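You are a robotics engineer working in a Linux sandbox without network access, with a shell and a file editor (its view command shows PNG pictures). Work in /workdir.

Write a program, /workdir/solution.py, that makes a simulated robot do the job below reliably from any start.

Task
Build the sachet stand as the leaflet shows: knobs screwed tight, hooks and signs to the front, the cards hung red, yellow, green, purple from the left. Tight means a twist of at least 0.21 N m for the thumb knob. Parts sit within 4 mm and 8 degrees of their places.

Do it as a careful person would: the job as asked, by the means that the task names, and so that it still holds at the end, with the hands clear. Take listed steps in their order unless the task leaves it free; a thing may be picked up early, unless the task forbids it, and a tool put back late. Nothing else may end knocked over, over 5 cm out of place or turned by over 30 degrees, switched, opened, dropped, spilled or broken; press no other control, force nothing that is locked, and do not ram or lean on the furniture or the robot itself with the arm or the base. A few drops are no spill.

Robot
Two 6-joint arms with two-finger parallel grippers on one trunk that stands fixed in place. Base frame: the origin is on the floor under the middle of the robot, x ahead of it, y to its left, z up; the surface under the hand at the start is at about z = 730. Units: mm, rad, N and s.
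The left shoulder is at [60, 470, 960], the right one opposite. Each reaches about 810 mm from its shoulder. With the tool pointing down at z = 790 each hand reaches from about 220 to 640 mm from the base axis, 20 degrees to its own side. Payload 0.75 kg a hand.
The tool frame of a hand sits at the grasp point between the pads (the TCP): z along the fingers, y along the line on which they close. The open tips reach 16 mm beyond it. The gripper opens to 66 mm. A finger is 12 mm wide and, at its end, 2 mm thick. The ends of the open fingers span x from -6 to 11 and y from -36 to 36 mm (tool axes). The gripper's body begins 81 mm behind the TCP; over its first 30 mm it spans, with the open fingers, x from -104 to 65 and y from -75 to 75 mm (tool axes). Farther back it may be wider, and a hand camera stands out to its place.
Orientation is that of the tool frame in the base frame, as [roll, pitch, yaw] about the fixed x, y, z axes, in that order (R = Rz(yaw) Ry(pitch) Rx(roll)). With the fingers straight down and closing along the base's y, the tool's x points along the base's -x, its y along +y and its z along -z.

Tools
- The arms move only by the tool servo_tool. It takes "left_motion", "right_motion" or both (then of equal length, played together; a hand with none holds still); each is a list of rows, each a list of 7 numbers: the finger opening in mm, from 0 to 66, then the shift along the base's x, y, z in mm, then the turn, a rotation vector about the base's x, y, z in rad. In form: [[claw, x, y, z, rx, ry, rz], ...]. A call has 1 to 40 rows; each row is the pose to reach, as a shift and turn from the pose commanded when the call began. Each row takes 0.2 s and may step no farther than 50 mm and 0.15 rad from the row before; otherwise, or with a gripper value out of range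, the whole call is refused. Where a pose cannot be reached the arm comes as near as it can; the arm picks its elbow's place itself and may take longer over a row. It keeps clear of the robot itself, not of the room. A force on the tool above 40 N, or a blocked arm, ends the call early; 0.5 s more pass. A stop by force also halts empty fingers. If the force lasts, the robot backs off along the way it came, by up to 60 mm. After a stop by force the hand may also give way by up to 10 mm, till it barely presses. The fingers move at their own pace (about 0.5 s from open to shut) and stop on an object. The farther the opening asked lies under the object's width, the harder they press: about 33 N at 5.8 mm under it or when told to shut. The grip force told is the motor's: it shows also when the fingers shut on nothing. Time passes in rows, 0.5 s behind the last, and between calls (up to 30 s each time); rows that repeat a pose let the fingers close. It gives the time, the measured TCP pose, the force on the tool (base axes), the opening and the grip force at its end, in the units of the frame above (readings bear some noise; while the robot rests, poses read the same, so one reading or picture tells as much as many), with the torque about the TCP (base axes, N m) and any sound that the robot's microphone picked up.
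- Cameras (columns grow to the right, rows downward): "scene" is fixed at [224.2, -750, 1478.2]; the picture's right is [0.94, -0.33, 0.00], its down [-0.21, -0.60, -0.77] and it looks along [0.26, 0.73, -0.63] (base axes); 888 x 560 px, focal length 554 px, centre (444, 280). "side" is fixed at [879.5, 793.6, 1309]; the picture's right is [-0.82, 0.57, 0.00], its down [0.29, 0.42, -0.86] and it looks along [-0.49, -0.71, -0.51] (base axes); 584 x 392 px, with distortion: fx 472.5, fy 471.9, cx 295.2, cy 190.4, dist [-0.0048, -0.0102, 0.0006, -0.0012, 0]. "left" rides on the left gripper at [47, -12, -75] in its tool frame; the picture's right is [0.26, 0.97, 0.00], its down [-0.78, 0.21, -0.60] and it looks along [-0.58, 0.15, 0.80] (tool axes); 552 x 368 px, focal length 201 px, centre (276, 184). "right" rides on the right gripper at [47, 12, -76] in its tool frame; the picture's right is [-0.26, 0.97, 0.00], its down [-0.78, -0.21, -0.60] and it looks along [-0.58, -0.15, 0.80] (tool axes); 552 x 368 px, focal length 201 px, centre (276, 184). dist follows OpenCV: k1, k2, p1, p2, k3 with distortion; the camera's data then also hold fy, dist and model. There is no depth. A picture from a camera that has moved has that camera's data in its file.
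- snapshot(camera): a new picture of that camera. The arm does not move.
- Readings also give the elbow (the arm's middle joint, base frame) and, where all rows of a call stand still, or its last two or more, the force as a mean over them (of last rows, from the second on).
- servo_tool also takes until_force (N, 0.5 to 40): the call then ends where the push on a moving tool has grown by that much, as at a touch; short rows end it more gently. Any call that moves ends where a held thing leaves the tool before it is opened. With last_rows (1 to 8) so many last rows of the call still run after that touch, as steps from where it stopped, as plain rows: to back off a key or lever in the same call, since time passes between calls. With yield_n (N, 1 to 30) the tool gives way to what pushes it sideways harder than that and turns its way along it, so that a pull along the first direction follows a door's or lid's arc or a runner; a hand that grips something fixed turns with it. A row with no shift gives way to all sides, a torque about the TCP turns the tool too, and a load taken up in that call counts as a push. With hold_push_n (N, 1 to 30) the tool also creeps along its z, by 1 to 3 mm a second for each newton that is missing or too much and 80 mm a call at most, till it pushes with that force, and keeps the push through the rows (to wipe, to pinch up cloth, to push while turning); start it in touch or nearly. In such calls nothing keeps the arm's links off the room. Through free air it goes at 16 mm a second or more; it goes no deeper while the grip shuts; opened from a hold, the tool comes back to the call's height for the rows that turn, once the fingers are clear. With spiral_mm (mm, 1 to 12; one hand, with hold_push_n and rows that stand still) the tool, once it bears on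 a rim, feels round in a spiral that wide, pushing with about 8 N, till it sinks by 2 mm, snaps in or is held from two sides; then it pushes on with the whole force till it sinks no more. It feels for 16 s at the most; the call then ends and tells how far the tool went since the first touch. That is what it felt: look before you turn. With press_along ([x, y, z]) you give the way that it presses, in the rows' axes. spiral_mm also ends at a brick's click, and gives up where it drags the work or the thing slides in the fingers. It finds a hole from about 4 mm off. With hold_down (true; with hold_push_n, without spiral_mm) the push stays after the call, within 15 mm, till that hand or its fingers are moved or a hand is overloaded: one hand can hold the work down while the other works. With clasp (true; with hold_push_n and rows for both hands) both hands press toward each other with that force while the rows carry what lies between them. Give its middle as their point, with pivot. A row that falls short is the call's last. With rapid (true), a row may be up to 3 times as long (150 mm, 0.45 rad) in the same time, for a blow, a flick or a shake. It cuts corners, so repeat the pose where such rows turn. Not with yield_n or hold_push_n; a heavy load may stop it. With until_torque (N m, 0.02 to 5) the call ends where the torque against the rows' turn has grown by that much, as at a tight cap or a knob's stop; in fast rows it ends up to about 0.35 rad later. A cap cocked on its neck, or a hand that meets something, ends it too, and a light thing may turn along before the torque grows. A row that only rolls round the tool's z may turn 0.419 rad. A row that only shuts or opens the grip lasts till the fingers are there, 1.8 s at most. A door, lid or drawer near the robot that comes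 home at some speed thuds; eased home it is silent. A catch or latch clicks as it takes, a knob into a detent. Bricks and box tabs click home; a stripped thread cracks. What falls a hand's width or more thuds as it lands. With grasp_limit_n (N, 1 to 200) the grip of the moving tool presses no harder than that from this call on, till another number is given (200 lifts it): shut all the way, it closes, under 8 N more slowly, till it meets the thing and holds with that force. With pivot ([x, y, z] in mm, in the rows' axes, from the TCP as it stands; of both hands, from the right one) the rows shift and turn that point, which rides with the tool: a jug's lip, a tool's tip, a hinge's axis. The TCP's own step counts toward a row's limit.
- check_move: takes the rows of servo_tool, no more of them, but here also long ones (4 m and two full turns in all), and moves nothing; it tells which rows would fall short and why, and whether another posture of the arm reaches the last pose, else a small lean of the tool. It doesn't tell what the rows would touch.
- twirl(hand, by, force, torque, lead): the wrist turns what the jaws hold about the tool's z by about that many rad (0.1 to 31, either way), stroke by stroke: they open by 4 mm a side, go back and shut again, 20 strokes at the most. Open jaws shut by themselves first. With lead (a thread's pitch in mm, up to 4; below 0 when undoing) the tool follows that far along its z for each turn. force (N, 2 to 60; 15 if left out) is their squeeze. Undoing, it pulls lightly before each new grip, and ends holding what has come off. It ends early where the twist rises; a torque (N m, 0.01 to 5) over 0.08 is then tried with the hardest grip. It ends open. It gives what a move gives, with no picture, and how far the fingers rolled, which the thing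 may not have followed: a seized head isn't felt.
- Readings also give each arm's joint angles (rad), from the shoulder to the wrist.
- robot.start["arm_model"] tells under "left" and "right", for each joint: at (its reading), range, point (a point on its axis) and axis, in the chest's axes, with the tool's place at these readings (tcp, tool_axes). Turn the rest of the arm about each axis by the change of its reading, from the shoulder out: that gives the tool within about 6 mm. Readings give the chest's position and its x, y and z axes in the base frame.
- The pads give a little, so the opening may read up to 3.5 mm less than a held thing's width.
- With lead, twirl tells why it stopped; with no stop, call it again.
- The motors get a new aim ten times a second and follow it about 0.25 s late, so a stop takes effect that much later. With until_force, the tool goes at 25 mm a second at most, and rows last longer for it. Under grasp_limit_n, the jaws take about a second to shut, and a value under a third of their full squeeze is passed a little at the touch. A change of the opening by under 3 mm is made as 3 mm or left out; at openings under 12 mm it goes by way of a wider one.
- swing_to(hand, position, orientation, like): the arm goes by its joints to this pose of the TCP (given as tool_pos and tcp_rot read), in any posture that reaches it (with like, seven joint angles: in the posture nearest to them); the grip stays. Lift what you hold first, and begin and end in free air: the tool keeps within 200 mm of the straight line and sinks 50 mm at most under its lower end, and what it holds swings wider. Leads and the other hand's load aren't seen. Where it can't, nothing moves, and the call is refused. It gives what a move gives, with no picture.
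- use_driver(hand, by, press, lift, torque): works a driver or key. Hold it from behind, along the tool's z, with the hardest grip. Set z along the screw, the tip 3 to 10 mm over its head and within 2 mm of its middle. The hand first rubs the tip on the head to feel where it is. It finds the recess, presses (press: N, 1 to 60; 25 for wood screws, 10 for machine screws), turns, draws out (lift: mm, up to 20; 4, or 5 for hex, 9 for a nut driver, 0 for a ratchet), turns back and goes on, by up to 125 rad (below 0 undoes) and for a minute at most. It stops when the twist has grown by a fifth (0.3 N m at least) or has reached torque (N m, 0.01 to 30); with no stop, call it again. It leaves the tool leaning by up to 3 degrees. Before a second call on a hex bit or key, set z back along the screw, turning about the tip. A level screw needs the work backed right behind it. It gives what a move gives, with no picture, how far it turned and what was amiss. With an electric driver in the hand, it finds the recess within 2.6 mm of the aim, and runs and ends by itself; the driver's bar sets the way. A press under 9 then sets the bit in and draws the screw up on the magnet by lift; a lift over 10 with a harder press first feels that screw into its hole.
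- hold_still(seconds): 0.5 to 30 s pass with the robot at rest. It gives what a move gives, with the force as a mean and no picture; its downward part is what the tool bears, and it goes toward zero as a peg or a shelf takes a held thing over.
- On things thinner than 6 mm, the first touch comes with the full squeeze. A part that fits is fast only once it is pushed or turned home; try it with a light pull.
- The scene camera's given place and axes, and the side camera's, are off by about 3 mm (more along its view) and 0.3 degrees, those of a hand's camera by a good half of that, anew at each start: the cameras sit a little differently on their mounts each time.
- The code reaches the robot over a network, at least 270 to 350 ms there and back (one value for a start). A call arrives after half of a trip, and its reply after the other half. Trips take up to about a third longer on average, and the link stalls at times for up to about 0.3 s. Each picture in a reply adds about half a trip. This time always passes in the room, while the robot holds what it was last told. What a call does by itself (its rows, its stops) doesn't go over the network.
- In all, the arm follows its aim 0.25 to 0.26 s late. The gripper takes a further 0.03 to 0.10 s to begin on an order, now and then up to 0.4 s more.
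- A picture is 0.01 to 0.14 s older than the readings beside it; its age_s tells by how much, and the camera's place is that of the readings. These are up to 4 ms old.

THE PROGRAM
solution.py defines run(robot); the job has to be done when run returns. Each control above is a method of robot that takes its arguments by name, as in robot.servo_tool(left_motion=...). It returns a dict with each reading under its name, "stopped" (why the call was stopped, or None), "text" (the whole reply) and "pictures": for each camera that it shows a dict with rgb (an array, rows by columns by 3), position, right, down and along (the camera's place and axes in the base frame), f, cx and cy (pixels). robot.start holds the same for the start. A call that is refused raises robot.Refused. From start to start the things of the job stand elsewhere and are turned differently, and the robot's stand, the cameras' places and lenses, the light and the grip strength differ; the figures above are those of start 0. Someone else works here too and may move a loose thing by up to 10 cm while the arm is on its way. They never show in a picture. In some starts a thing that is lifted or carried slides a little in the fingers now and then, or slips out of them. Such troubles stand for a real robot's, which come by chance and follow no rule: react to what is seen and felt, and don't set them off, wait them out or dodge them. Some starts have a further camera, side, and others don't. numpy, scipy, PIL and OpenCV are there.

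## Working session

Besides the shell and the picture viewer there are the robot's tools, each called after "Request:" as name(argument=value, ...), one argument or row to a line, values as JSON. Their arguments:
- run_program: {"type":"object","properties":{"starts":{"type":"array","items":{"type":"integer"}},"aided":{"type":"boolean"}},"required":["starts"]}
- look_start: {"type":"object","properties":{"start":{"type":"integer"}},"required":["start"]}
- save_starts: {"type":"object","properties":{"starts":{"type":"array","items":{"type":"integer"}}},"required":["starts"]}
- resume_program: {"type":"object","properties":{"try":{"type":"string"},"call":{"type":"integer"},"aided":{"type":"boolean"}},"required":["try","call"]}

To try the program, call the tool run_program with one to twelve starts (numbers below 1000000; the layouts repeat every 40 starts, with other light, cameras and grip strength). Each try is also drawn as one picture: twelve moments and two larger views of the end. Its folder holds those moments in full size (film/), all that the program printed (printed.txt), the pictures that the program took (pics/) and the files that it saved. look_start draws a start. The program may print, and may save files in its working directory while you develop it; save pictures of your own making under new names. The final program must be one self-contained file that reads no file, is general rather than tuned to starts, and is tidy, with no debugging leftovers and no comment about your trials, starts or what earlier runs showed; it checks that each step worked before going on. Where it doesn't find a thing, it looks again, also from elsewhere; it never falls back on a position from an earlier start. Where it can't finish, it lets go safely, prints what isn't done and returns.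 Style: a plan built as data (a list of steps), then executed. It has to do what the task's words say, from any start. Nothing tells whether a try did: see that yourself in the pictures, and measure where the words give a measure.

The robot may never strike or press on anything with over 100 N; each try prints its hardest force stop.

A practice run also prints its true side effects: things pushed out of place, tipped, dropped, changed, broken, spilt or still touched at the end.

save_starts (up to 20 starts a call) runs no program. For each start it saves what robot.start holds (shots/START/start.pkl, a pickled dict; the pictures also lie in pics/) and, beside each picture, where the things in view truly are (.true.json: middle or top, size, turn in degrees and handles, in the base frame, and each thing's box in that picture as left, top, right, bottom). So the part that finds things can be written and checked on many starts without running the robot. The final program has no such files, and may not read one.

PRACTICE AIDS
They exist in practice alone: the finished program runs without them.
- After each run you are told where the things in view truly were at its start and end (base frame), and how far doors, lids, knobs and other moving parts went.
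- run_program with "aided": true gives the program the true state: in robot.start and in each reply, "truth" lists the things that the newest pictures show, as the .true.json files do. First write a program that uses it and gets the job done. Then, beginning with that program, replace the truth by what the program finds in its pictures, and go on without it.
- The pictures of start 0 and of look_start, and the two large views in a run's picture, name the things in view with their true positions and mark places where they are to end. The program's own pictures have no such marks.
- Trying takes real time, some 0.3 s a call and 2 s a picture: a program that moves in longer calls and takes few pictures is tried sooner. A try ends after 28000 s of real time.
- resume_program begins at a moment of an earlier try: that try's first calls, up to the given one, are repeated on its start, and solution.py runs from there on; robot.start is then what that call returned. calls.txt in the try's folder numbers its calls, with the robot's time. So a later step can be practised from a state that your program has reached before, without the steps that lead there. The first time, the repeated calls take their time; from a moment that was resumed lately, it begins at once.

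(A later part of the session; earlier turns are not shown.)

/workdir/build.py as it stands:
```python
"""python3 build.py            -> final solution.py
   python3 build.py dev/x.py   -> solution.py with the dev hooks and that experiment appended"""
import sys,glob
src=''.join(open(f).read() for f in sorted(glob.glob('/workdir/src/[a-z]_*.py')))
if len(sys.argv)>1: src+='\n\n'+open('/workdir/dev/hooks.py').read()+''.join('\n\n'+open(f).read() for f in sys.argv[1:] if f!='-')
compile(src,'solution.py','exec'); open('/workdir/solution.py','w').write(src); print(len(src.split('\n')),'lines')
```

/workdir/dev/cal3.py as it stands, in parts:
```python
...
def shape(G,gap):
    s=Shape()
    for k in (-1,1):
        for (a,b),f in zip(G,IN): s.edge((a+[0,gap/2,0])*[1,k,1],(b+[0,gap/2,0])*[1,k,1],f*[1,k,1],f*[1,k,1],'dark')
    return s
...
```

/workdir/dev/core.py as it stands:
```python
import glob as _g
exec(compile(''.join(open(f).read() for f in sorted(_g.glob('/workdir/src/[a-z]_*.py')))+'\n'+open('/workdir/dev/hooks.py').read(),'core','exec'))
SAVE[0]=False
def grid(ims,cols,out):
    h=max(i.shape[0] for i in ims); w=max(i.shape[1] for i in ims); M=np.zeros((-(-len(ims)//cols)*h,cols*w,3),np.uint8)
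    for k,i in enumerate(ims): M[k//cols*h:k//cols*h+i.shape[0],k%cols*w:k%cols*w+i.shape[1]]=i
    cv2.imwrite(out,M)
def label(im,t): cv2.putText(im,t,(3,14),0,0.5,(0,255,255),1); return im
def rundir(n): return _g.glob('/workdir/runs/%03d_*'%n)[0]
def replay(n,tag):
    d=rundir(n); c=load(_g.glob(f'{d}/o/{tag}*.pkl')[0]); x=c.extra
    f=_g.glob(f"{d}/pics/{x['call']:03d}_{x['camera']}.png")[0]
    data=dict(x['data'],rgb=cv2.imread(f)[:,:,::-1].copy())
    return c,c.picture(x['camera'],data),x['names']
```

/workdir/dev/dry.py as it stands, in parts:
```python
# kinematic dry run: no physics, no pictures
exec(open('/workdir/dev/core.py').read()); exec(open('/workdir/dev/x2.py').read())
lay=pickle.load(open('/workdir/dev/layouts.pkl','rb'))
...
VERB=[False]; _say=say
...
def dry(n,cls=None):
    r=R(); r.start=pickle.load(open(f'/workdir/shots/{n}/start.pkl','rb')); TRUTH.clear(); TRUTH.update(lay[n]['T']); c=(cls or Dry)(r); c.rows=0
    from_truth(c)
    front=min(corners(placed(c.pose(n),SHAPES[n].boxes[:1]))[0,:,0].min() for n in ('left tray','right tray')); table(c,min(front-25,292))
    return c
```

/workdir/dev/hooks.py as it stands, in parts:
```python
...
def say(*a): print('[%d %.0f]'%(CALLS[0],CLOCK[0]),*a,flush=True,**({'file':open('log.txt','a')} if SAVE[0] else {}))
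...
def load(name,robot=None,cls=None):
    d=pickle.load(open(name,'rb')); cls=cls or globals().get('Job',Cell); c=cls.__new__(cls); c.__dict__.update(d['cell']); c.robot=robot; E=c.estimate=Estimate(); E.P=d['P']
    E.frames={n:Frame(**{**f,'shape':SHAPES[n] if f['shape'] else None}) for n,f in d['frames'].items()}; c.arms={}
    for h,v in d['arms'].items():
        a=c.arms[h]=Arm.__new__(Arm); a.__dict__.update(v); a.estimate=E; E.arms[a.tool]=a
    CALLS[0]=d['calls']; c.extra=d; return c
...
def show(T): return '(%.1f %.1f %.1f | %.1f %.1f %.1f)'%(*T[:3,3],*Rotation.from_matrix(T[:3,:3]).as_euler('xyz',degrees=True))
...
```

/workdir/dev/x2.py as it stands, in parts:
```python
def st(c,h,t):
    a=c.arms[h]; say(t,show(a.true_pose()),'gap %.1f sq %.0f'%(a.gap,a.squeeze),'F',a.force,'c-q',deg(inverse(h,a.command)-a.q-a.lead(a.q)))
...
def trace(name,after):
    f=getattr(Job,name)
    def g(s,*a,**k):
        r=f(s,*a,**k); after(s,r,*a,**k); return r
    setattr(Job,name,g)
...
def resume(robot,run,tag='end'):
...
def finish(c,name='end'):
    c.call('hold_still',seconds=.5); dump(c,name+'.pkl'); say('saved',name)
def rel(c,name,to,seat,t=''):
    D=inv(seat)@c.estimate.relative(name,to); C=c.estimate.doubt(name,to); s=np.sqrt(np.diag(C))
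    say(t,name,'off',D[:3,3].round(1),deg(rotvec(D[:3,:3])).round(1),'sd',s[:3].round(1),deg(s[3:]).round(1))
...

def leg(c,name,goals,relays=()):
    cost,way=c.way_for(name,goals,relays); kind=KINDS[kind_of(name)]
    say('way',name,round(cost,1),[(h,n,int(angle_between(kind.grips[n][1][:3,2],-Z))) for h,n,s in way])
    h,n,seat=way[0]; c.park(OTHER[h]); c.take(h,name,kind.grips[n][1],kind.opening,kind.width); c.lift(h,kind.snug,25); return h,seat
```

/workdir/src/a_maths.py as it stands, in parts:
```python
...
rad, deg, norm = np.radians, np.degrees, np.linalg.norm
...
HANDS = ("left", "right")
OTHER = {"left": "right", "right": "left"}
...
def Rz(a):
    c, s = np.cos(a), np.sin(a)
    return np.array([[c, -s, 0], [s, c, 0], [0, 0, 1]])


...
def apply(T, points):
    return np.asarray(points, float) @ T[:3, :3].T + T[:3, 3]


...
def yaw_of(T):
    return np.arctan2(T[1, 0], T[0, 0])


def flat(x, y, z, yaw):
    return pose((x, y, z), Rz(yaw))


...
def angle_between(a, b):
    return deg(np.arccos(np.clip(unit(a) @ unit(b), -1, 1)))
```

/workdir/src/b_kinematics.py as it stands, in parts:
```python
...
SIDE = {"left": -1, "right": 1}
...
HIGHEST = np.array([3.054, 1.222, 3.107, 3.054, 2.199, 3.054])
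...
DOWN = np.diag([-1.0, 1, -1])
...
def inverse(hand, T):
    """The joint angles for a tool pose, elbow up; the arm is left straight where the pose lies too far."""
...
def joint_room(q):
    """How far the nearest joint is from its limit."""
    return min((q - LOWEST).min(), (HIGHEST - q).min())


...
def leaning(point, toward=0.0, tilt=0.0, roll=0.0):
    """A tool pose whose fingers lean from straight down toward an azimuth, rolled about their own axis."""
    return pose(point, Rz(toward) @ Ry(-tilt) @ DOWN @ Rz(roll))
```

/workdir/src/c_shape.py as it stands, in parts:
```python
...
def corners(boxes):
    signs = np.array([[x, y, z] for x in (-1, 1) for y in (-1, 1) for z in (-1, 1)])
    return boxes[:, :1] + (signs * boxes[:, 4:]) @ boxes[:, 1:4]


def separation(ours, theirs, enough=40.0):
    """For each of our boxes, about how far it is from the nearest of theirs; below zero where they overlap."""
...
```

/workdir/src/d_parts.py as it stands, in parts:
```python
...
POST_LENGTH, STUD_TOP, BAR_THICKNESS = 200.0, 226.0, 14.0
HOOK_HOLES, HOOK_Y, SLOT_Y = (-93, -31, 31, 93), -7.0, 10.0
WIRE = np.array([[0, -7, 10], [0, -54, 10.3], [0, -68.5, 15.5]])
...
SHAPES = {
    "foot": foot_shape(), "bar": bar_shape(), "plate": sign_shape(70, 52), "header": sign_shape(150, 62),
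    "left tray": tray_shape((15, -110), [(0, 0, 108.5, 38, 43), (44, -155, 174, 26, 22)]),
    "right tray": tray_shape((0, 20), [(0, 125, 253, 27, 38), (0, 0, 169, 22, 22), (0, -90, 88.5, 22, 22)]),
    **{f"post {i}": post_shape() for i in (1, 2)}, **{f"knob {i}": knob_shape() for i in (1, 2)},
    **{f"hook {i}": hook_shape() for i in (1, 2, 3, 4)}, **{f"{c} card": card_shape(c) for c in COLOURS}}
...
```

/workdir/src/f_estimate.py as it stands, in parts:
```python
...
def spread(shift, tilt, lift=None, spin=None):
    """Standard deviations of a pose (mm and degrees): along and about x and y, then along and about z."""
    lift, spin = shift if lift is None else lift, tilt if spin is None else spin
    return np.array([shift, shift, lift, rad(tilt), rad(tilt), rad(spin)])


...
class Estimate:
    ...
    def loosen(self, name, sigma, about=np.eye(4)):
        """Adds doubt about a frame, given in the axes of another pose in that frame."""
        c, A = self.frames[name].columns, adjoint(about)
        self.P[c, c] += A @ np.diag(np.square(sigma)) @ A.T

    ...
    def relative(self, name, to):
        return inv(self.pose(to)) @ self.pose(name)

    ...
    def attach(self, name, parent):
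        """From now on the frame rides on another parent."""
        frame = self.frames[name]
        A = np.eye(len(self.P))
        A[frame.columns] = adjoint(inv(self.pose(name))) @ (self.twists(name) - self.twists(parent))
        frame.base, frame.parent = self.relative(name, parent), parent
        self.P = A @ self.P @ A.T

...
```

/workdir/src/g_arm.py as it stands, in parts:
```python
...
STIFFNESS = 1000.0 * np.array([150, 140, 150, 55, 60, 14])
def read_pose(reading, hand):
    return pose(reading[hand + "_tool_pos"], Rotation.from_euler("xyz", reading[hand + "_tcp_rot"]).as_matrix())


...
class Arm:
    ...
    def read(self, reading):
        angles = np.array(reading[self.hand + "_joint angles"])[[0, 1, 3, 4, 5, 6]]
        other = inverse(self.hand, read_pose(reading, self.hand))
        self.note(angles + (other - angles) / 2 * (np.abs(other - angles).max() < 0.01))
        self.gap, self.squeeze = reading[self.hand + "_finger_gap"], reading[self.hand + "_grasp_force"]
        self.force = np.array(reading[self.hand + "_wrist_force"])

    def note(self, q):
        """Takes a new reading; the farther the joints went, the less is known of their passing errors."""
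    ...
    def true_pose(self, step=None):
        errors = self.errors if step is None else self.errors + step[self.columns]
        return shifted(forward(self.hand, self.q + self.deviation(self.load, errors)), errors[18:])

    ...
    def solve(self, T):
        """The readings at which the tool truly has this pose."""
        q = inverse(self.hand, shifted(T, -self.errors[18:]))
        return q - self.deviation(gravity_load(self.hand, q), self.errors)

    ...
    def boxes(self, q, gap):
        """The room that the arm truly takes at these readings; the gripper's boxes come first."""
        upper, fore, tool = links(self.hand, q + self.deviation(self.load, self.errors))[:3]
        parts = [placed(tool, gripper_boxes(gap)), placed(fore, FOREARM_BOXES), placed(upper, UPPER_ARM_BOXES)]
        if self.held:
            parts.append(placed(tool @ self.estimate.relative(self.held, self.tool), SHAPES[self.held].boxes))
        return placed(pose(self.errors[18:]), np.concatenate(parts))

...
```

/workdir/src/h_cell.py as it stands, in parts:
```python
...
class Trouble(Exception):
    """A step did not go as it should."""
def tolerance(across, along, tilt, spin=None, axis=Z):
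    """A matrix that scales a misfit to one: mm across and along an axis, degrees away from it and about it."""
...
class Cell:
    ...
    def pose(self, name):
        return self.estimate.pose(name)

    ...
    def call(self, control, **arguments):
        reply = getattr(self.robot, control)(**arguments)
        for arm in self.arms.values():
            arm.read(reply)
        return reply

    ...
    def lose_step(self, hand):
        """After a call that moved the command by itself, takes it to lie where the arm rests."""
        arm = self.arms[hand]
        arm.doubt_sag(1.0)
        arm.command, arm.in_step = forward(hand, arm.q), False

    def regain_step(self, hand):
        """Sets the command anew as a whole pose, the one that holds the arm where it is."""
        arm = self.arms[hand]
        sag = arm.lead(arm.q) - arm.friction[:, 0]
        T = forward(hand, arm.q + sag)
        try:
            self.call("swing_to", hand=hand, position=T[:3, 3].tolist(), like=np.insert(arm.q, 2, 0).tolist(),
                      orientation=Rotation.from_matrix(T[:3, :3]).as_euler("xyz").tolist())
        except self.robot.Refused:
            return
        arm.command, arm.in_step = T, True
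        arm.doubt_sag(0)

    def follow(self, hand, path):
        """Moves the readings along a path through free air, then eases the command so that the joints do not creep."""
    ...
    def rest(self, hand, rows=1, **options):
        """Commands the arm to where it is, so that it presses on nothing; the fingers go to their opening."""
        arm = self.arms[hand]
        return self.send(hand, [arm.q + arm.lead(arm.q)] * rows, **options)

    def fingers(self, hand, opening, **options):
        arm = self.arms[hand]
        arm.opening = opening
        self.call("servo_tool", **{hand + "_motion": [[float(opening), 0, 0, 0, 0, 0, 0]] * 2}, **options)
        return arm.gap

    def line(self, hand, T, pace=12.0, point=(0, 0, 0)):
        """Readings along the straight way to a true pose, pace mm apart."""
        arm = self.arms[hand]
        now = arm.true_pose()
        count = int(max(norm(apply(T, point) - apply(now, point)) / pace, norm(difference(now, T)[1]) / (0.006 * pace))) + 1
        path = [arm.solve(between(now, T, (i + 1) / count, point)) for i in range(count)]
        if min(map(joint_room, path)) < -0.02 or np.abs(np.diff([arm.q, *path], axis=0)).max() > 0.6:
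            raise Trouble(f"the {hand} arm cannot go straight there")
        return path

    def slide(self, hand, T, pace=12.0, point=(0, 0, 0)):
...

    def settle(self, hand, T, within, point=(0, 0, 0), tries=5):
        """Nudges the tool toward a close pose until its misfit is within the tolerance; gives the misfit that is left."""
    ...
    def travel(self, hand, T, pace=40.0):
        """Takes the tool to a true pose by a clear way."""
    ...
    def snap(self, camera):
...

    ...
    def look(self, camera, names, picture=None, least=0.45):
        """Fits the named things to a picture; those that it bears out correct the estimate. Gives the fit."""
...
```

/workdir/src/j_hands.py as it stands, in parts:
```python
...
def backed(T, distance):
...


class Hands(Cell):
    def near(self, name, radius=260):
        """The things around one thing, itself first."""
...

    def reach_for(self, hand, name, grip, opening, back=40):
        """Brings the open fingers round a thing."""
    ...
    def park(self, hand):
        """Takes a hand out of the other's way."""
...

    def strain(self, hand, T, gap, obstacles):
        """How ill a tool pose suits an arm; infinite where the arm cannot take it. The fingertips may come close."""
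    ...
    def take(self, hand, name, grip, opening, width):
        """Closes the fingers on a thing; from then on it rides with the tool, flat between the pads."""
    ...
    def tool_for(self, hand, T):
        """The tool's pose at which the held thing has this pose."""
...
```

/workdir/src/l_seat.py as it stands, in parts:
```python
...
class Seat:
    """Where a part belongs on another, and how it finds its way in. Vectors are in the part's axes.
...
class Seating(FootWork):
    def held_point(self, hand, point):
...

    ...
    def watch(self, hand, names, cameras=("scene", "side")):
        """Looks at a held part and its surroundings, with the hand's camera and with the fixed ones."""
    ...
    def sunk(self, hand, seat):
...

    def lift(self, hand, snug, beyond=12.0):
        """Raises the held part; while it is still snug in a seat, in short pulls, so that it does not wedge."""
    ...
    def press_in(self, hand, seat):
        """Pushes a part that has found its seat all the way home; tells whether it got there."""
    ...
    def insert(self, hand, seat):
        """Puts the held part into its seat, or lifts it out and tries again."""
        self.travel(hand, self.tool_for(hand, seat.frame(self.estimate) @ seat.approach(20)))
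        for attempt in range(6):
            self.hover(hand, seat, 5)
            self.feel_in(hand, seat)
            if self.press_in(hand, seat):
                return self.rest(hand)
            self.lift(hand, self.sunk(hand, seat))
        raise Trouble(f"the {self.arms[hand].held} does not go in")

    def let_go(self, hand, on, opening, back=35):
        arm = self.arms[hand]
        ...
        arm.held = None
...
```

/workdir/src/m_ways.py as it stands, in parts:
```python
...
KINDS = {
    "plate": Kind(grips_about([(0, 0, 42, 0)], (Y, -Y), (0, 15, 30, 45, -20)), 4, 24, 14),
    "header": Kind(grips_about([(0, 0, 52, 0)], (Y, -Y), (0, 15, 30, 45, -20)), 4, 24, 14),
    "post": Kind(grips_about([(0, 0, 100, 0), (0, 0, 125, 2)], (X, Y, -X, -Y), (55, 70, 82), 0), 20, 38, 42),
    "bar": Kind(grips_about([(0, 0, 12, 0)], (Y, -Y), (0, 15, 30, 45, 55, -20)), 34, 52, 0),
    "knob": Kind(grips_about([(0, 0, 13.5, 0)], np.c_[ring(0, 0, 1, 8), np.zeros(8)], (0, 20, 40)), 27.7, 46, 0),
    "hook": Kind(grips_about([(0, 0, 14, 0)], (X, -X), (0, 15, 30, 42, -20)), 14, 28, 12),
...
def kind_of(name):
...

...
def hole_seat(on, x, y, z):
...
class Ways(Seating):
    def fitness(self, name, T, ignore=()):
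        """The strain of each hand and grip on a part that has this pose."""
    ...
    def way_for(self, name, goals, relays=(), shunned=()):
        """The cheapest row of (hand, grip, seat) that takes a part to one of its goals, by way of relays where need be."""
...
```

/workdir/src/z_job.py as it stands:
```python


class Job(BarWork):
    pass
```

```bash
cd /workdir && python3 - <<'EOF'
s=open('/workdir/src/h_cell.py').read()
s=s.replace('''    def line(self, hand, T''','''    def roll(self, hand, angle, pace=0.4):
        """Turns the tool about its own axis by the wrist's last joint alone."""
        arm, count = self.arms[hand], int(abs(angle) / pace) + 1
        turns = np.outer(np.r_[1:count + 1, count] / count, angle * arm.command[:3, 2])
        stopped = self.call("servo_tool", **{hand + "_motion": [[float(arm.opening), 0, 0, 0, *map(float, w)] for w in turns]})["stopped"]
        arm.command = arm.command @ pose(R=Rz(angle))
        if stopped:
            self.lose_step(hand)
            raise Trouble(f"the {hand} wrist was stopped: {stopped}")

    def line(self, hand, T''')
open('/workdir/src/h_cell.py','w').write(s)
s=open('/workdir/src/g_arm.py').read()
s=s.replace('''        self.force = np.array(reading[self.hand + "_wrist_force"])
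''','''        self.force = np.array(reading[self.hand + "_wrist_force"])
        self.twist = read_pose(reading, self.hand)[:3, 2] @ reading[self.hand + "_torque"]
''')
open('/workdir/src/g_arm.py','w').write(s)
EOF
cat > dev/x9.py <<'EOF'
def run(robot):
    c=resume(robot,32); h='left'; a=c.arms[h]; E=c.estimate; name='knob 2'; S=flat(-135,0,14,0)
    c.lose_step(h); a.opening=46; c.slide(h,backed(a.true_pose(),40)); c.regain_step(h)
    gs=[pose((0,0,14),Rz(k*np.pi/4)@DOWN) for k in range(8)]
    G=min(gs,key=lambda G:abs(a.solve(c.pose(name)@G)[5]*SIDE[h]+2.4))
    c.reach_for(h,name,G,42); st(c,h,'round'); say(deg(a.q)); tw=lambda t: say(t,'q6 %.1f gap %.1f sq %.1f twist %.3f'%(deg(a.q[5]),a.gap,a.squeeze,a.twist),'F',a.force.round(),[t['centre'] for t in TRUTH['thumb knob']][-1],TRUTH['thumb knob'][-1]['yaw'])
    for k in range(9):
        c.fingers(h,0,grasp_limit_n=6); tw('shut'); c.roll(h,6*np.pi/4); tw('rolled'); t=a.twist
        c.fingers(h,42); c.roll(h,-6*np.pi/4); tw('back')
        E.loosen(name,spread(.1,.1,1,20)); c.look(h,[name,'bar','foot']); rel(c,name,'bar',S)
        if t>.13: break
    finish(c,'seated')
    c.fingers(h,0,grasp_limit_n=200); tw('hard')
    for k in range(40):
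        c.roll(h,rad(1.0 if k<12 else 3)); tw('step')
        if a.twist>.6: break
    finish(c)
EOF
python3 build.py dev/x2.py dev/x9.py
```

```text
1929 lines
```

Request:
resume_program(
  try="032_start17",
  call=633,
  aided=true,
)

```text
start 17: the program crashed; ended at 1513 s after 35 calls; force stops 0; side effects: sachet knob is still touched; picture: runs/033_start17/film.png
truly, at the start (base frame, mm): sachet stand foot middle [488.0, -6.0, 755.0], turned 120.0 degrees; sachet price plate middle [350.0, -316.0, 764.0], turned -90.0 degrees; cross bar middle [428.0, 418.0, 753.0], turned -1.0 degrees; square post middle [538.0, 364.0, 851.0], turned -91.0 degrees; square post middle [537.0, 294.0, 851.0], turned -91.0 degrees; display hook middle [352.0, 361.0, 754.0], turned -91.0 degrees; display hook middle [351.0, 313.0, 754.0], turned -91.0 degrees; display hook middle [351.0, 265.0, 754.0], turned -91.0 degrees; display hook middle [351.0, 217.0, 754.0], turned -91.0 degrees; spice header middle [440.0, -315.0, 769.0], turned -90.0 degrees; chilli sachet card middle [565.0, -282.0, 813.0], turned -90.0 degrees; turmeric sachet card middle [566.0, -410.0, 813.0], turned -90.0 degrees; mint sachet card middle [565.0, -218.0, 813.0], turned -90.0 degrees; masala sachet card middle [566.0, -346.0, 813.0], turned -90.0 degrees; thumb knob middle [541.0, 229.0, 746.0], turned -91.0 degrees; thumb knob middle [471.0, 230.0, 746.0], turned -91.0 degrees
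truly, at the end (base frame, mm): sachet stand foot middle [333.0, -1.0, 755.0], turned -89.0 degrees; sachet price plate middle [285.0, -2.0, 764.0], turned -89.0 degrees; cross bar middle [363.0, -3.0, 946.0], turned -88.0 degrees; square post middle [359.0, 132.0, 853.0], turned -89.0 degrees; square post middle [366.0, -135.0, 851.0], turned -89.0 degrees; display hook middle [351.0, 361.0, 754.0], turned -90.0 degrees; display hook middle [351.0, 313.0, 754.0], turned -90.0 degrees; display hook middle [350.0, 265.0, 754.0], turned -90.0 degrees; display hook middle [350.0, 217.0, 754.0], turned -90.0 degrees; spice header middle [439.0, -316.0, 769.0], turned -89.0 degrees; chilli sachet card middle [563.0, -283.0, 813.0], turned -89.0 degrees; turmeric sachet card middle [565.0, -411.0, 813.0], turned -89.0 degrees; mint sachet card middle [563.0, -219.0, 813.0], turned -89.0 degrees; masala sachet card middle [564.0, -347.0, 813.0], turned -89.0 degrees; thumb knob middle [541.0, 229.0, 746.0], turned -90.0 degrees; thumb knob middle [358.0, 132.0, 962.0], turned 43.0 degrees
Traceback (most recent call last):
  File "solution.py", line 1919, in run
    c.fingers(h,0,grasp_limit_n=6); tw('shut'); c.roll(h,6*np.pi/4); tw('rolled'); t=a.twist
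                                                ~~~~~~^^^^^^^^^^^^^
  File "solution.py", line 1074, in roll
    raise Trouble(f"the {hand} wrist was stopped: {stopped}")
<run_path>.Trouble: the left wrist was stopped: stopped in row 9 (left hand): the held thing left the tool; the commanded pose is now the measured one
```

```bash
cd /workdir; cat runs/033*/log.txt | grep -v "look left" | cut -c1-200
```

```text
[641 1446] round (343.2 137.1 970.5 | 179.8 -1.0 -103.0) gap 41.8 sq 0 F [ 2.9 -1.7 -0.5] c-q [ 0.07 -0.06 -0.1   0.    0.09  0.07]
[641 1446] [ 48.15  16.59  85.08   2.65  78.4  126.44]
[642 1449] shut q6 126.4 gap 27.4 sq 5.3 twist 0.052 F [ 3. -3. -0.] [344.0, 136.0, 965.0] 9.0
[643 1452] rolled q6 -143.3 gap 27.4 sq 5.3 twist -0.086 F [-1.  3. -0.] [344.0, 137.0, 965.0] 100.0
[645 1458] back q6 126.1 gap 42.5 sq 0.1 twist 0.041 F [-4.  4. -3.] [344.0, 137.0, 964.0] 101.0
[646 1458]  knob 2 off [ 1.3 -0.8  4.2] [ -1.5  -0.6 164.3] sd [0.1 0.1 0.5] [0.3 0.4 0.7]
[647 1461] shut q6 126.4 gap 27.4 sq 6.7 twist -0.064 F [-1.  0.  0.] [344.0, 137.0, 964.0] 101.0
[648 1465] rolled q6 -142.9 gap 27.4 sq 7.0 twist -0.078 F [ 0. -1. -0.] [344.0, 137.0, 963.0] -168.0
[650 1470] back q6 126.3 gap 42.5 sq 0.0 twist 0.012 F [-3.  3. -2.] [344.0, 137.0, 963.0] -168.0
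[651 1470]  knob 2 off [ 1.3 -0.8  3.2] [ -1.5  -0.7 165.7] sd [0.1 0.1 0.6] [0.3 0.4 0.7]
[652 1473] shut q6 126.2 gap 27.6 sq 4.0 twist -0.003 F [-0.  0. -0.] [344.0, 137.0, 963.0] -168.0
[653 1476] rolled q6 -143.1 gap 27.6 sq 4.0 twist -0.096 F [ 4. -4.  2.] [344.0, 136.0, 962.0] -78.0
[655 1482] back q6 126.1 gap 41.5 sq 0.0 twist 0.058 F [-0.  1. -2.] [344.0, 137.0, 962.0] -78.0
[656 1482]  knob 2 off [ 1.3 -0.7  2.3] [ -1.6  -0.8 165.8] sd [0.1 0.2 0.6] [0.3 0.4 0.7]
[657 1485] shut q6 126.3 gap 27.6 sq 6.8 twist -0.023 F [ 5. -5.  2.] [344.0, 137.0, 962.0] -78.0
[658 1489] rolled q6 -142.9 gap 27.4 sq 7.0 twist -0.038 F [-4.  4. -1.] [344.0, 137.0, 961.0] 12.0
[660 1494] back q6 126.2 gap 42.5 sq 0.1 twist 0.024 F [-8.  9. -5.] [344.0, 137.0, 961.0] 13.0
[661 1494]  knob 2 off [ 1.4 -0.7  1.4] [ -1.6  -0.9 165.8] sd [0.1 0.2 0.6] [0.3 0.4 0.7]
[662 1497] shut q6 126.3 gap 27.6 sq 4.2 twist -0.003 F [ 0.  0. -1.] [344.0, 137.0, 961.0] 13.0
[663 1501] rolled q6 -143.2 gap 27.6 sq 4.2 twist -0.051 F [-2.  3.  0.] [345.0, 136.0, 960.0] 102.0
[665 1506] back q6 126.0 gap 41.5 sq 0.0 twist 0.059 F [-1.  1. -2.] [344.0, 137.0, 960.0] 103.0
[666 1506]  knob 2 off [ 1.4 -0.6  0.2] [ -1.5  -1.  166.5] sd [0.1 0.2 0.5] [0.3 0.4 0.7]
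[667 1509] shut q6 126.5 gap 27.6 sq 6.4 twist 0.033 F [ 6. -7.  5.] [345.0, 136.0, 960.0] 103.0
[668 1513]   <servo_tool> row 9 (left hand): the held thing left the tool
```

```bash
cd /workdir && ls runs/033_start17/film; python3 - <<'EOF'
import cv2,glob,numpy as np
f=sorted(glob.glob('/workdir/runs/033_start17/film/*'))
ims=[cv2.imread(x) for x in f[-2:]]
print(ims[0].shape)
cv2.imwrite('/workdir/v/a.png',np.hstack([i[:400,180:680] if i.shape[1]>700 else i for i in ims]))
EOF
```

```text
00_1200s.png
01_1200s.png
02_1313s.png
03_1313s.png
04_1313s.png
05_1420s.png
06_1420s.png
07_1495s.png
08_1495s.png
09_1495s.png
10_1513s.png
11_1513s.png
(400, 640, 3)
```

View /workdir/v/a.png

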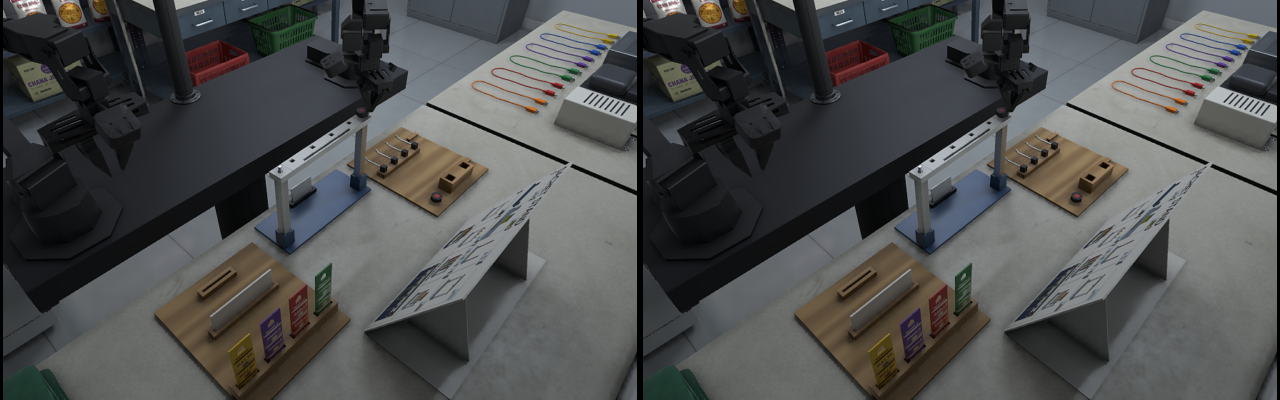

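```bash
cd /workdir && sed -i 's/self.twist = read_pose(reading, self.hand)\[:3, 2\] @/self.twist = -read_pose(reading, self.hand)[:3, 2] @/' src/g_arm.py && cat > dev/x9.py <<'EOF'
def run(robot):
    c=resume(robot,33,'0666'); h='left'; a=c.arms[h]; E=c.estimate; name='knob 2'; S=flat(-135,0,14,0)
    c.call('hold_still',seconds=.5)
    tw=lambda t: say(t,'q6 %.1f lag %.2f gap %.1f sq %.1f twist %.3f'%(deg(a.q[5]),deg(a.q[5]-inverse(h,a.command)[5]),a.gap,a.squeeze,a.twist),'F',a.force.round(),TRUTH['thumb knob'][-1]['centre'],TRUTH['thumb knob'][-1]['yaw'],TRUTH['sachet stand foot'][0]['yaw'])
    c.fingers(h,0,grasp_limit_n=200); tw('hard')
    for k in range(60):
        c.roll(h,rad(6 if a.twist<.16 else 2)); tw('step')
        if a.twist>.7: break
    c.fingers(h,42); tw('open')
    r=c.call('twirl',hand=h,by=2,force=15,torque=0.3,lead=1.25); tw('twirl')
    finish(c)
EOF
python3 build.py dev/x2.py dev/x9.py
```

```text
1923 lines
```

Request:
resume_program(
  try="033_start17",
  call=666,
  aided=true,
)

```text
start 17: the program ran to its end; ended at 1560 s after 29 calls; force stops 0; side effects: none; picture: runs/034_start17/film.png
truly, at the start (base frame, mm): sachet stand foot middle [488.0, -6.0, 755.0], turned 120.0 degrees; sachet price plate middle [350.0, -316.0, 764.0], turned -90.0 degrees; cross bar middle [428.0, 418.0, 753.0], turned -1.0 degrees; square post middle [538.0, 364.0, 851.0], turned -91.0 degrees; square post middle [537.0, 294.0, 851.0], turned -91.0 degrees; display hook middle [352.0, 361.0, 754.0], turned -91.0 degrees; display hook middle [351.0, 313.0, 754.0], turned -91.0 degrees; display hook middle [351.0, 265.0, 754.0], turned -91.0 degrees; display hook middle [351.0, 217.0, 754.0], turned -91.0 degrees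; spice header middle [440.0, -315.0, 769.0], turned -90.0 degrees; chilli sachet card middle [565.0, -282.0, 813.0], turned -90.0 degrees; turmeric sachet card middle [566.0, -410.0, 813.0], turned -90.0 degrees; mint sachet card middle [565.0, -218.0, 813.0], turned -90.0 degrees; masala sachet card middle [566.0, -346.0, 813.0], turned -90.0 degrees; thumb knob middle [541.0, 229.0, 746.0], turned -91.0 degrees; thumb knob middle [471.0, 230.0, 746.0], turned -91.0 degrees
truly, at the end (base frame, mm): sachet stand foot middle [325.0, 1.0, 755.0], turned -86.0 degrees; sachet price plate middle [279.0, -3.0, 764.0], turned -85.0 degrees; cross bar middle [354.0, 2.0, 945.0], turned -86.0 degrees; square post middle [344.0, 137.0, 851.0], turned -87.0 degrees; square post middle [365.0, -131.0, 851.0], turned -86.0 degrees; display hook middle [351.0, 361.0, 754.0], turned -90.0 degrees; display hook middle [351.0, 313.0, 754.0], turned -90.0 degrees; display hook middle [350.0, 265.0, 754.0], turned -90.0 degrees; display hook middle [350.0, 217.0, 754.0], turned -90.0 degrees; spice header middle [439.0, -316.0, 769.0], turned -89.0 degrees; chilli sachet card middle [563.0, -283.0, 813.0], turned -89.0 degrees; turmeric sachet card middle [565.0, -411.0, 813.0], turned -89.0 degrees; mint sachet card middle [563.0, -219.0, 813.0], turned -89.0 degrees; masala sachet card middle [564.0, -347.0, 813.0], turned -89.0 degrees; thumb knob middle [541.0, 229.0, 746.0], turned -90.0 degrees; thumb knob middle [344.0, 137.0, 960.0], turned 28.0 degrees
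```

```bash
cd /workdir; cat runs/034*/log.txt | grep -v "look left" | cut -c1-200
```

```text
[668 1509] hard q6 126.3 lag -0.24 gap 26.9 sq 33.1 twist -0.050 F [ 8. -8.  6.] [345.0, 136.0, 960.0] 103.0 -86.0
[669 1511] step q6 121.1 lag 0.59 gap 26.9 sq 32.5 twist 0.056 F [-1.  1. -0.] [344.0, 136.0, 960.0] 98.0 -86.0
[670 1512] step q6 114.9 lag 0.35 gap 26.9 sq 33.0 twist 0.055 F [-2.  1.  1.] [344.0, 137.0, 960.0] 91.0 -86.0
[671 1513] step q6 109.0 lag 0.46 gap 26.9 sq 33.2 twist 0.069 F [-1. -0. -1.] [344.0, 137.0, 960.0] 86.0 -86.0
[672 1515] step q6 102.8 lag 0.30 gap 26.9 sq 33.0 twist 0.058 F [-2.  2. -0.] [344.0, 137.0, 960.0] 79.0 -86.0
[673 1516] step q6 96.9 lag 0.38 gap 26.9 sq 32.8 twist 0.105 F [-2.  2. -0.] [344.0, 137.0, 960.0] 73.0 -86.0
[674 1517] step q6 91.0 lag 0.41 gap 26.9 sq 33.3 twist 0.097 F [-6.  5. -3.] [344.0, 137.0, 960.0] 67.0 -86.0
[675 1519] step q6 85.0 lag 0.43 gap 26.9 sq 32.7 twist 0.115 F [ 5. -6.  4.] [344.0, 137.0, 960.0] 61.0 -86.0
[676 1520] step q6 79.2 lag 0.70 gap 26.9 sq 32.9 twist 0.191 F [ 4. -5.  4.] [344.0, 137.0, 960.0] 56.0 -86.0
[677 1521] step q6 77.3 lag 0.80 gap 26.9 sq 33.0 twist 0.200 F [-1.  1. -1.] [344.0, 137.0, 960.0] 54.0 -86.0
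[678 1523] step q6 75.5 lag 0.93 gap 26.9 sq 33.1 twist 0.278 F [-3.  2.  0.] [344.0, 137.0, 960.0] 52.0 -86.0
[679 1524] step q6 73.7 lag 1.15 gap 26.9 sq 32.7 twist 0.245 F [-5.  7.  0.] [344.0, 137.0, 960.0] 50.0 -86.0
[680 1526] step q6 71.7 lag 1.20 gap 26.9 sq 32.9 twist 0.349 F [-7.  8.  1.] [344.0, 137.0, 960.0] 48.0 -86.0
[681 1527] step q6 69.8 lag 1.30 gap 26.9 sq 33.0 twist 0.365 F [-1.  1. -0.] [344.0, 137.0, 960.0] 46.0 -86.0
[682 1528] step q6 68.0 lag 1.46 gap 26.9 sq 32.3 twist 0.407 F [-1.  2.  1.] [344.0, 137.0, 960.0] 44.0 -86.0
[683 1530] step q6 66.0 lag 1.41 gap 26.9 sq 32.9 twist 0.426 F [-2.  0. -0.] [344.0, 137.0, 960.0] 42.0 -86.0
[684 1531] step q6 64.3 lag 1.73 gap 26.9 sq 33.1 twist 0.439 F [-2. -0.  1.] [344.0, 137.0, 960.0] 41.0 -86.0
[685 1532] step q6 62.4 lag 1.88 gap 26.9 sq 33.0 twist 0.464 F [-3.  1. -1.] [344.0, 137.0, 960.0] 39.0 -86.0
[686 1534] step q6 60.5 lag 1.98 gap 26.9 sq 33.0 twist 0.550 F [-2.  1.  0.] [344.0, 137.0, 960.0] 37.0 -86.0
[687 1535] step q6 58.6 lag 2.01 gap 26.9 sq 32.9 twist 0.558 F [-2.  0. -1.] [345.0, 137.0, 960.0] 35.0 -86.0
[688 1536] step q6 56.9 lag 2.39 gap 26.9 sq 33.2 twist 0.602 F [-7.  6. -1.] [345.0, 137.0, 960.0] 33.0 -86.0
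[689 1537] step q6 54.9 lag 2.32 gap 26.9 sq 33.1 twist 0.580 F [ 2. -4.  5.] [345.0, 137.0, 960.0] 32.0 -86.0
[690 1539] step q6 53.0 lag 2.48 gap 26.9 sq 32.8 twist 0.659 F [-8.  8.  0.] [345.0, 137.0, 960.0] 30.0 -86.0
[691 1540] step q6 51.1 lag 2.60 gap 26.9 sq 32.8 twist 0.697 F [-8.  7.  1.] [345.0, 137.0, 960.0] 29.0 -86.0
[692 1541] step q6 49.5 lag 2.95 gap 26.9 sq 32.8 twist 0.763 F [ 3. -3.  3.] [345.0, 137.0, 960.0] 27.0 -86.0
[693 1543]   <servo_tool> left hand out of reach, approached as far as the arm can: row 1 (row 1: the arm can't take that pose from this posture; short by 0.0 mm and 0.052 rad)
[693 1543] open q6 49.3 lag 2.75 gap 42.0 sq 0.0 twist 0.046 F [ 2. -2.  1.] [344.0, 137.0, 960.0] 28.0 -86.0
[694 1558]   <twirl> the twist at the wrist rose to the torque asked for
[694 1558] twirl q6 -0.2 lag -46.71 gap 42.7 sq 0.1 twist -0.035 F [ 2. -2.  2.] [344.0, 137.0, 960.0] 28.0 -86.0
[695 1560] saved end
```

```bash
cd /workdir && ls -t v | head -60 | tr '\n' ' '; ls pics | head; ls runs | head -40 | tr '\n' ' '
```

```text
a.png R.png L.png b.png 002_start1 004_start0 005_start17 006_start10 007_start33 008_start17 009_start17 010_start17 011_start17 012_start17 013_start17 014_start17 015_start17 016_start17 017_start17 018_start17 019_start17 020_start17 021_start17 022_start17 023_start17 024_start17 025_start17 026_start17 027_start17 028_start17 029_start17 030_start17 031_start17 032_start17 033_start17 034_start17 
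```

```bash
cd /workdir && cat > src/o_knobs.py <<'EOF'


# ---------------------------------------------------------------- the knobs

PITCH, LEAD_IN, TIGHT, TWIST_RATE = 1.25, 5.0, 0.42, 0.75


def knob_seats(post):
    return [Seat(post, flat(0, 0, STUD_TOP - LEAD_IN, k * np.pi / 4), LEAD_IN, rub=(3.5, 3.5), press=3, dip=3, force=5) for k in range(8)]


class KnobWork(BarWork):
    def knob_gap(self, name):
        return self.estimate.relative(name, "bar")[2, 3] - BAR_THICKNESS

    def straddle(self, name):
        """Puts the fingers of the better placed hand round a knob, on its axis and with the wrist wound back."""
        frame = self.estimate.frames[name]
        frame.base = frame.base @ pose(R=Rotation.align_vectors([self.pose(name)[2, :3]], [Z])[0].as_matrix())
        height = 14.5 + min(self.knob_gap(name), 7) * -0.6 + 4.2
        options = []
        for hand in HANDS:
            obstacles = self.obstacles(hand, [name, OTHER[hand]])
            for grip in (pose((0, 0, height), Rz(k * np.pi / 4) @ DOWN) for k in range(8)):
                q = self.arms[hand].solve(self.pose(name) @ grip)
                options.append((self.strain(hand, self.pose(name) @ grip, 42, obstacles) + 40 * abs(SIDE[hand] * q[5] + 2.42), hand, grip))
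        cost, hand, grip = min(options, key=lambda option: option[0])
        if cost == np.inf:
            raise Trouble(f"no hand can turn the {name}")
        self.park(OTHER[hand])
        self.reach_for(hand, name, grip, 42)
        return hand

    def screw(self, name):
        """Spins a knob down in long strokes of the wrist, then tightens it in short steps to a measured twist."""
        hand = self.straddle(name)
        arm = self.arms[hand]
        for stroke in range(16):
            room = (HIGHEST[5] - 0.12 - SIDE[hand] * arm.q[5]) // (np.pi / 4) * np.pi / 4
            rolled = float(np.clip((self.knob_gap(name) - 0.55) / PITCH * 2 * np.pi, 0, room))
            if not 24 < self.fingers(hand, 0) < 31:
                raise Trouble(f"the fingers did not close on the {name}")
            if rolled:
                self.roll(hand, rolled, until_torque=0.2)
            while arm.twist < TIGHT and rolled < room - 0.01 and rolled < room:
                step = min(np.clip((TIGHT + 0.05 - arm.twist) / TWIST_RATE, 0.03, 0.4), room - rolled)
                self.roll(hand, step)
                rolled += step
            twist = arm.twist
            if twist > 0.15:
                self.roll(hand, -twist / STIFFNESS[5] * 1000)
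            self.fingers(hand, 42)
            if twist >= TIGHT:
                self.slide(hand, backed(arm.true_pose(), 45))
                return hand
            self.roll(hand, -rolled)
            self.estimate.loosen(name, spread(0.1, 0.1, 1.2, 10))
            self.look(hand, [name, "bar"])
        raise Trouble(f"the {name} does not get tight")
EOF
cat > src/p_cards.py <<'EOF'


# ---------------------------------------------------------------- the cards

HANG_Y, HANGING, THREADING = -40.0, 137.7, 130.5


def card_seat(hook):
    return Seat(hook, pose((0, HANG_Y, WIRE[1, 2] - HANGING)), 0)


class CardWork(KnobWork):
    def hang(self, hand, seat):
        """Runs the card's hole along the wire from its tip, then lowers the card until it nearly hangs."""
        def tool(y, rise=0.0):
            hook = self.pose(seat.on)
            hole = apply(hook, (0, y, np.interp(y, WIRE[::-1, 1], WIRE[::-1, 2])))
            return self.tool_for(hand, flat(*hole[:2], hole[2] - THREADING + rise, yaw_of(self.pose("bar"))))

        marks, point = self.near(seat.on, 200), self.held_point(hand, (0, 0, THREADING))
        self.travel(hand, tool(WIRE[2, 1] - 28))
        self.watch(hand, marks)
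        self.slide(hand, tool(WIRE[2, 1] - 9), 6)
        self.watch(hand, marks, ())
        self.settle(hand, tool(WIRE[2, 1] - 9), tolerance(1.8, 4, 3, axis=self.pose("bar")[:3, 1]), point, 3)
        ways = [self.arms[hand].solve(tool(y)) for y in np.linspace(WIRE[2, 1] - 4, HANG_Y, 9)]
        self.follow(hand, ways)
        self.watch(hand, marks)
        self.settle(hand, tool(HANG_Y, THREADING - HANGING + 2), tolerance(1.5, 2.5, 3), point, 2)
EOF
sed -i 's/class Job(BarWork)/class Job(CardWork)/' src/z_job.py
python3 - <<'EOF'
s=open('/workdir/src/h_cell.py').read()
a=s.index('    def roll('); b=s.index('    def line(')
s=s[:a]+'''    def roll(self, hand, angle, **options):
        """Turns the tool about its own axis by the wrist's last joint alone."""
        arm = self.arms[hand]
        count = int(abs(angle) / (0.4 if arm.in_step else 0.14)) + 1
        rows = [[float(v) for v in np.r_[arm.opening, 0, 0, 0, angle * (i + 1) / count * arm.command[:3, 2]]] for i in range(count)]
        reply = self.call("servo_tool", **{hand + "_motion": (rows + rows[-1:])[:40]}, **options)
        arm.command = arm.command @ pose(R=Rz(angle * min(40 / count, 1)))
        if reply["stopped"]:
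            self.lose_step(hand)

'''+s[b:]
open('/workdir/src/h_cell.py','w').write(s)
s=open('/workdir/src/o_knobs.py').read()
a=s.index('        for stroke in range(16):'); b=s.index('            twist = arm.twist\n')
s=s[:a]+'''        start, wound = arm.q[5], lambda: SIDE[hand] * (arm.q[5] - start)
        room = (HIGHEST[5] - 0.12 - SIDE[hand] * start) // (np.pi / 4) * np.pi / 4
        for stroke in range(16):
            if not 24 < self.fingers(hand, 0) < 31:
                raise Trouble(f"the fingers did not close on the {name}")
            if self.knob_gap(name) > 0.7:
                self.roll(hand, min((self.knob_gap(name) - 0.55) / PITCH * 2 * np.pi, room), until_torque=0.2)
            for _ in range(30):
                if arm.twist >= TIGHT or wound() > room - 0.07:
                    break
                self.roll(hand, min(np.clip((TIGHT + 0.05 - arm.twist) / TWIST_RATE, 0.03, 0.39), room - wound()))
'''+s[b:].replace("self.roll(hand, -rolled)","self.roll(hand, -np.round(wound() / (np.pi / 4)) * np.pi / 4)")
s=s.replace("height = 14.5 + min(self.knob_gap(name), 7) * -0.6 + 4.2","height = 20.0 - self.knob_gap(name)")
open('/workdir/src/o_knobs.py','w').write(s)
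import json,numpy as np
d=json.load(open('/workdir/runs/029_start17/pics/516_left.json')); print(d.keys())
R=np.c_[d['right'],d['down'],d['along']]; p=np.array(d['position'])
for u,v in ((265,124),(105,135),(298,122)):
    r=R@[(u-d['cx'])/d['f'],(v-d['cy'])/d['f'],1]; print(p+r*(730-p[2])/r[2])
EOF
```

```text
dict_keys(['position', 'right', 'down', 'along', 'f', 'cx', 'cy', 'age_s'])
[660.05045932 -70.22146787 730.        ]
[676.20969311 258.26561198 730.        ]
[ 653.81288467 -174.04473187  730.        ]
```

```bash
cd /workdir && cat > src/z_job.py <<'EOF'


HEADER_SEAT = Seat("bar", pose((0, SLOT_Y, 4)), 10, (75, 0, 0), (1.5, 0), (2.5, 0), (6, 0), (0, 8))


class Job(CardWork):
    def bring(self, name, goals, relays=()):
        kind, shunned = KINDS[kind_of(name)], []
        for attempt in range(4):
            _, way = self.way_for(name, goals, relays, shunned)
            hand, number, seat = way[0]
            self.park(OTHER[hand])
            self.take(hand, name, kind.grips[number][1], kind.opening, kind.width)
            self.lift(hand, kind.snug, 25)
            {"bar": self.lay_bar, "card": self.hang}.get(kind_of(name), self.insert)(hand, seat)
            self.let_go(hand, seat.on, kind.opening, 45)
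            self.look(hand, self.near(name, 200))
            if len(way) == 1:
                return seat
EOF
python3 - <<'EOF'
s=open('/workdir/src/l_seat.py').read()
s=s.replace('''            if self.press_in(hand, seat):
                return self.rest(hand)
''','''            if self.press_in(hand, seat):
                self.rest(hand)
                self.watch(hand, self.near(seat.on, 160), ())
                if self.sunk(hand, seat) > max(seat.depth - 4, 0.6 * seat.depth):
                    return
''')
open('/workdir/src/l_seat.py','w').write(s)
s=open('/workdir/dev/x2.py').read()
a=s.index('def leg(')
s=s[:a]+'''
trace('way_for',lambda c,r,name,*a,**k: say('way',name,round(r[0],1),[(h,n,int(angle_between(KINDS[kind_of(name)].grips[n][1][:3,2],-Z)),s.on,s.place[:2,3].round()) for h,n,s in r[1]]))
def truth_of(c,name):
    key={'post':'square post','hook':'display hook','knob':'thumb knob','bar':'cross bar','plate':'sachet price plate','header':'spice header','foot':'sachet stand foot'}.get(name.split()[0]) or {'red':'chilli','yellow':'turmeric','green':'mint','purple':'masala'}[name.split()[0]]+' sachet card'
    if key not in TRUTH: return None
    b=corners(SHAPES[name].boxes).reshape(-1,3); m=apply(c.pose(name),(b.min(0)+b.max(0))/2)
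    t=min(TRUTH[key],key=lambda t:norm(np.array(t['centre'])-m)); return 'truth %s yaw %d tilt %d est %s'%(t['centre'],t['yaw'],t['tilt'],m.round(1))
trace('bring',lambda c,seat,name,*a,**k: (rel(c,name,seat.on,seat.place,'DONE'),say(truth_of(c,name))))
trace('roll',lambda c,r,h,ang,**k: say('roll %.0f q6 %.0f twist %.2f'%(deg(ang),deg(c.arms[h].q[5]),c.arms[h].twist)))
'''
open('/workdir/dev/x2.py','w').write(s)
EOF
cat > dev/x10.py <<'EOF'
def run(robot):
    c=resume(robot,34); h='left'; a=c.arms[h]; E=c.estimate
    c.lose_step(h); a.opening=46; c.slide(h,backed(a.true_pose(),45)); c.regain_step(h)
    E.attach('post 1','bar'); E.attach('post 2','bar')
    c.arms['right'].opening=66; c.travel('right',leaning((595,-75,815),rad(37),rad(30))); c.snap('right'); c.park('right')
    c.bring('knob 1',knob_seats('post 2')); finish(c,'k1')
    c.screw('knob 1'); finish(c,'k2')
    for i in (4,3,2,1):
        c.bring(f'hook {i}',[hole_seat('bar',HOOK_HOLES[i-1],HOOK_Y,14)]); finish(c,f'h{i}')
    finish(c)
EOF
python3 build.py dev/x2.py dev/x10.py; python3 - <<'EOF'
exec(open('/workdir/dev/dry.py').read()); VERB[0]=True
c=load(rundir(34)+'/end.pkl',None,Dry); c.rows=0
c.way_for('knob 1',knob_seats('post 2'))
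for i in (4,3,2,1): c.way_for(f'hook {i}',[hole_seat('bar',HOOK_HOLES[i-1],HOOK_Y,14)])
print(joint_room(c.arms['right'].solve(leaning((595,-75,815),rad(37),rad(30)))))
c.way_for('header',[HEADER_SEAT])
EOF
```

```text
2033 lines
Traceback (most recent call last):
  File "<stdin>", line 3, in <module>
  File "<string>", line 20, in g
  File "core", line 1708, in way_for
Trouble: no hand can take the knob 1 to its place
```

```bash
cd /workdir && python3 - <<'EOF'
exec(open('/workdir/dev/dry.py').read()); VERB[0]=True
c=load(rundir(34)+'/end.pkl',None,Dry); c.rows=0
print(show(c.pose('knob 1')), show(c.pose('post 2')),show(c.pose('post 1')))
print({k:round(v,1) for k,v in c.fitness('knob 1',c.pose('knob 1')).items()})
print({k:round(v,1) for k,v in c.fitness('knob 1',knob_seats('post 2')[0].frame(c.estimate)).items()})
a=c.arms['left']; T=knob_seats('post 2')[0].frame(c.estimate)
for n,(k,G) in enumerate(KINDS['knob'].grips):
    q=a.solve(T@G)
    if joint_room(q)>0: print(n,q,separation(a.boxes(q,46),c.obstacles('left',['knob 1','right'])).round())
EOF
```

```text
(542.2 228.8 737.9 | 0.1 0.0 -90.1) (364.2 -132.4 738.5 | 0.2 -0.2 -85.3) (343.3 136.7 738.3 | -0.1 -0.0 -85.9)
{('left', 0): np.float64(0.1), ('left', 1): np.float64(0.7), ('left', 3): np.float64(0.1), ('left', 4): np.float64(0.6), ('left', 6): np.float64(0.1), ('left', 7): np.float64(16.9), ('left', 9): np.float64(0.1), ('left', 15): np.float64(0.6), ('left', 18): np.float64(0.1), ('left', 19): np.float64(0.7), ('left', 21): np.float64(5.7)}
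{('left', 20): np.float64(5.2), ('left', 23): np.float64(5.5), ('right', 0): 0.0, ('right', 1): 0.0, ('right', 2): 0.0, ('right', 6): 0.0, ('right', 7): 0.0, ('right', 8): 0.0, ('right', 9): 0.0, ('right', 10): 0.0, ('right', 11): 0.0, ('right', 12): 0.0, ('right', 13): np.float64(1.4), ('right', 15): 0.0, ('right', 16): np.float64(6.2), ('right', 18): 0.0, ('right', 19): np.float64(1.0), ('right', 21): 0.0, ('right', 22): 0.0, ('right', 23): 0.0}
20 [1.   0.77 0.81 0.4  0.96 2.56] [11. 18. 27. 38. 40. 10. 17. 26. 37. 40. 40. 40. 31. 40. 40. 40. 40.]
23 [ 1.18  0.78  0.8  -0.36  0.96 -2.51] [11. 17. 26. 37. 40. 11. 17. 31. 40. 40. 40. 40. 40. 40. 40. 40. 40.]
```

```bash
cd /workdir && sed -i 's/np.zeros(8)\], (0, 20, 40))/np.zeros(8)], (0, 18, 32, 45, 58, -22, -38))/' src/m_ways.py && python3 build.py dev/x2.py dev/x10.py; python3 - <<'EOF'
exec(open('/workdir/dev/dry.py').read()); VERB[0]=True
c=load(rundir(34)+'/end.pkl',None,Dry); c.rows=0
t=time.time(); print(c.way_for('knob 1',knob_seats('post 2'))[1][0][1]%7, time.time()-t)
for i in (4,3,2,1): c.way_for(f'hook {i}',[hole_seat('bar',HOOK_HOLES[i-1],HOOK_Y,14)])
print(joint_room(c.arms['right'].solve(leaning((595,-75,815),rad(37),rad(30)))))
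c.way_for('header',[HEADER_SEAT])
EOF
```

```text
2033 lines
[695 0] way knob 1 23.0 [('left', 34, 38, 'post 2', array([0., 0.]))]
6 0.5879518985748291
Traceback (most recent call last):
  File "<stdin>", line 4, in <module>
  File "<string>", line 20, in g
  File "core", line 1708, in way_for
Trouble: no hand can take the hook 4 to its place
```

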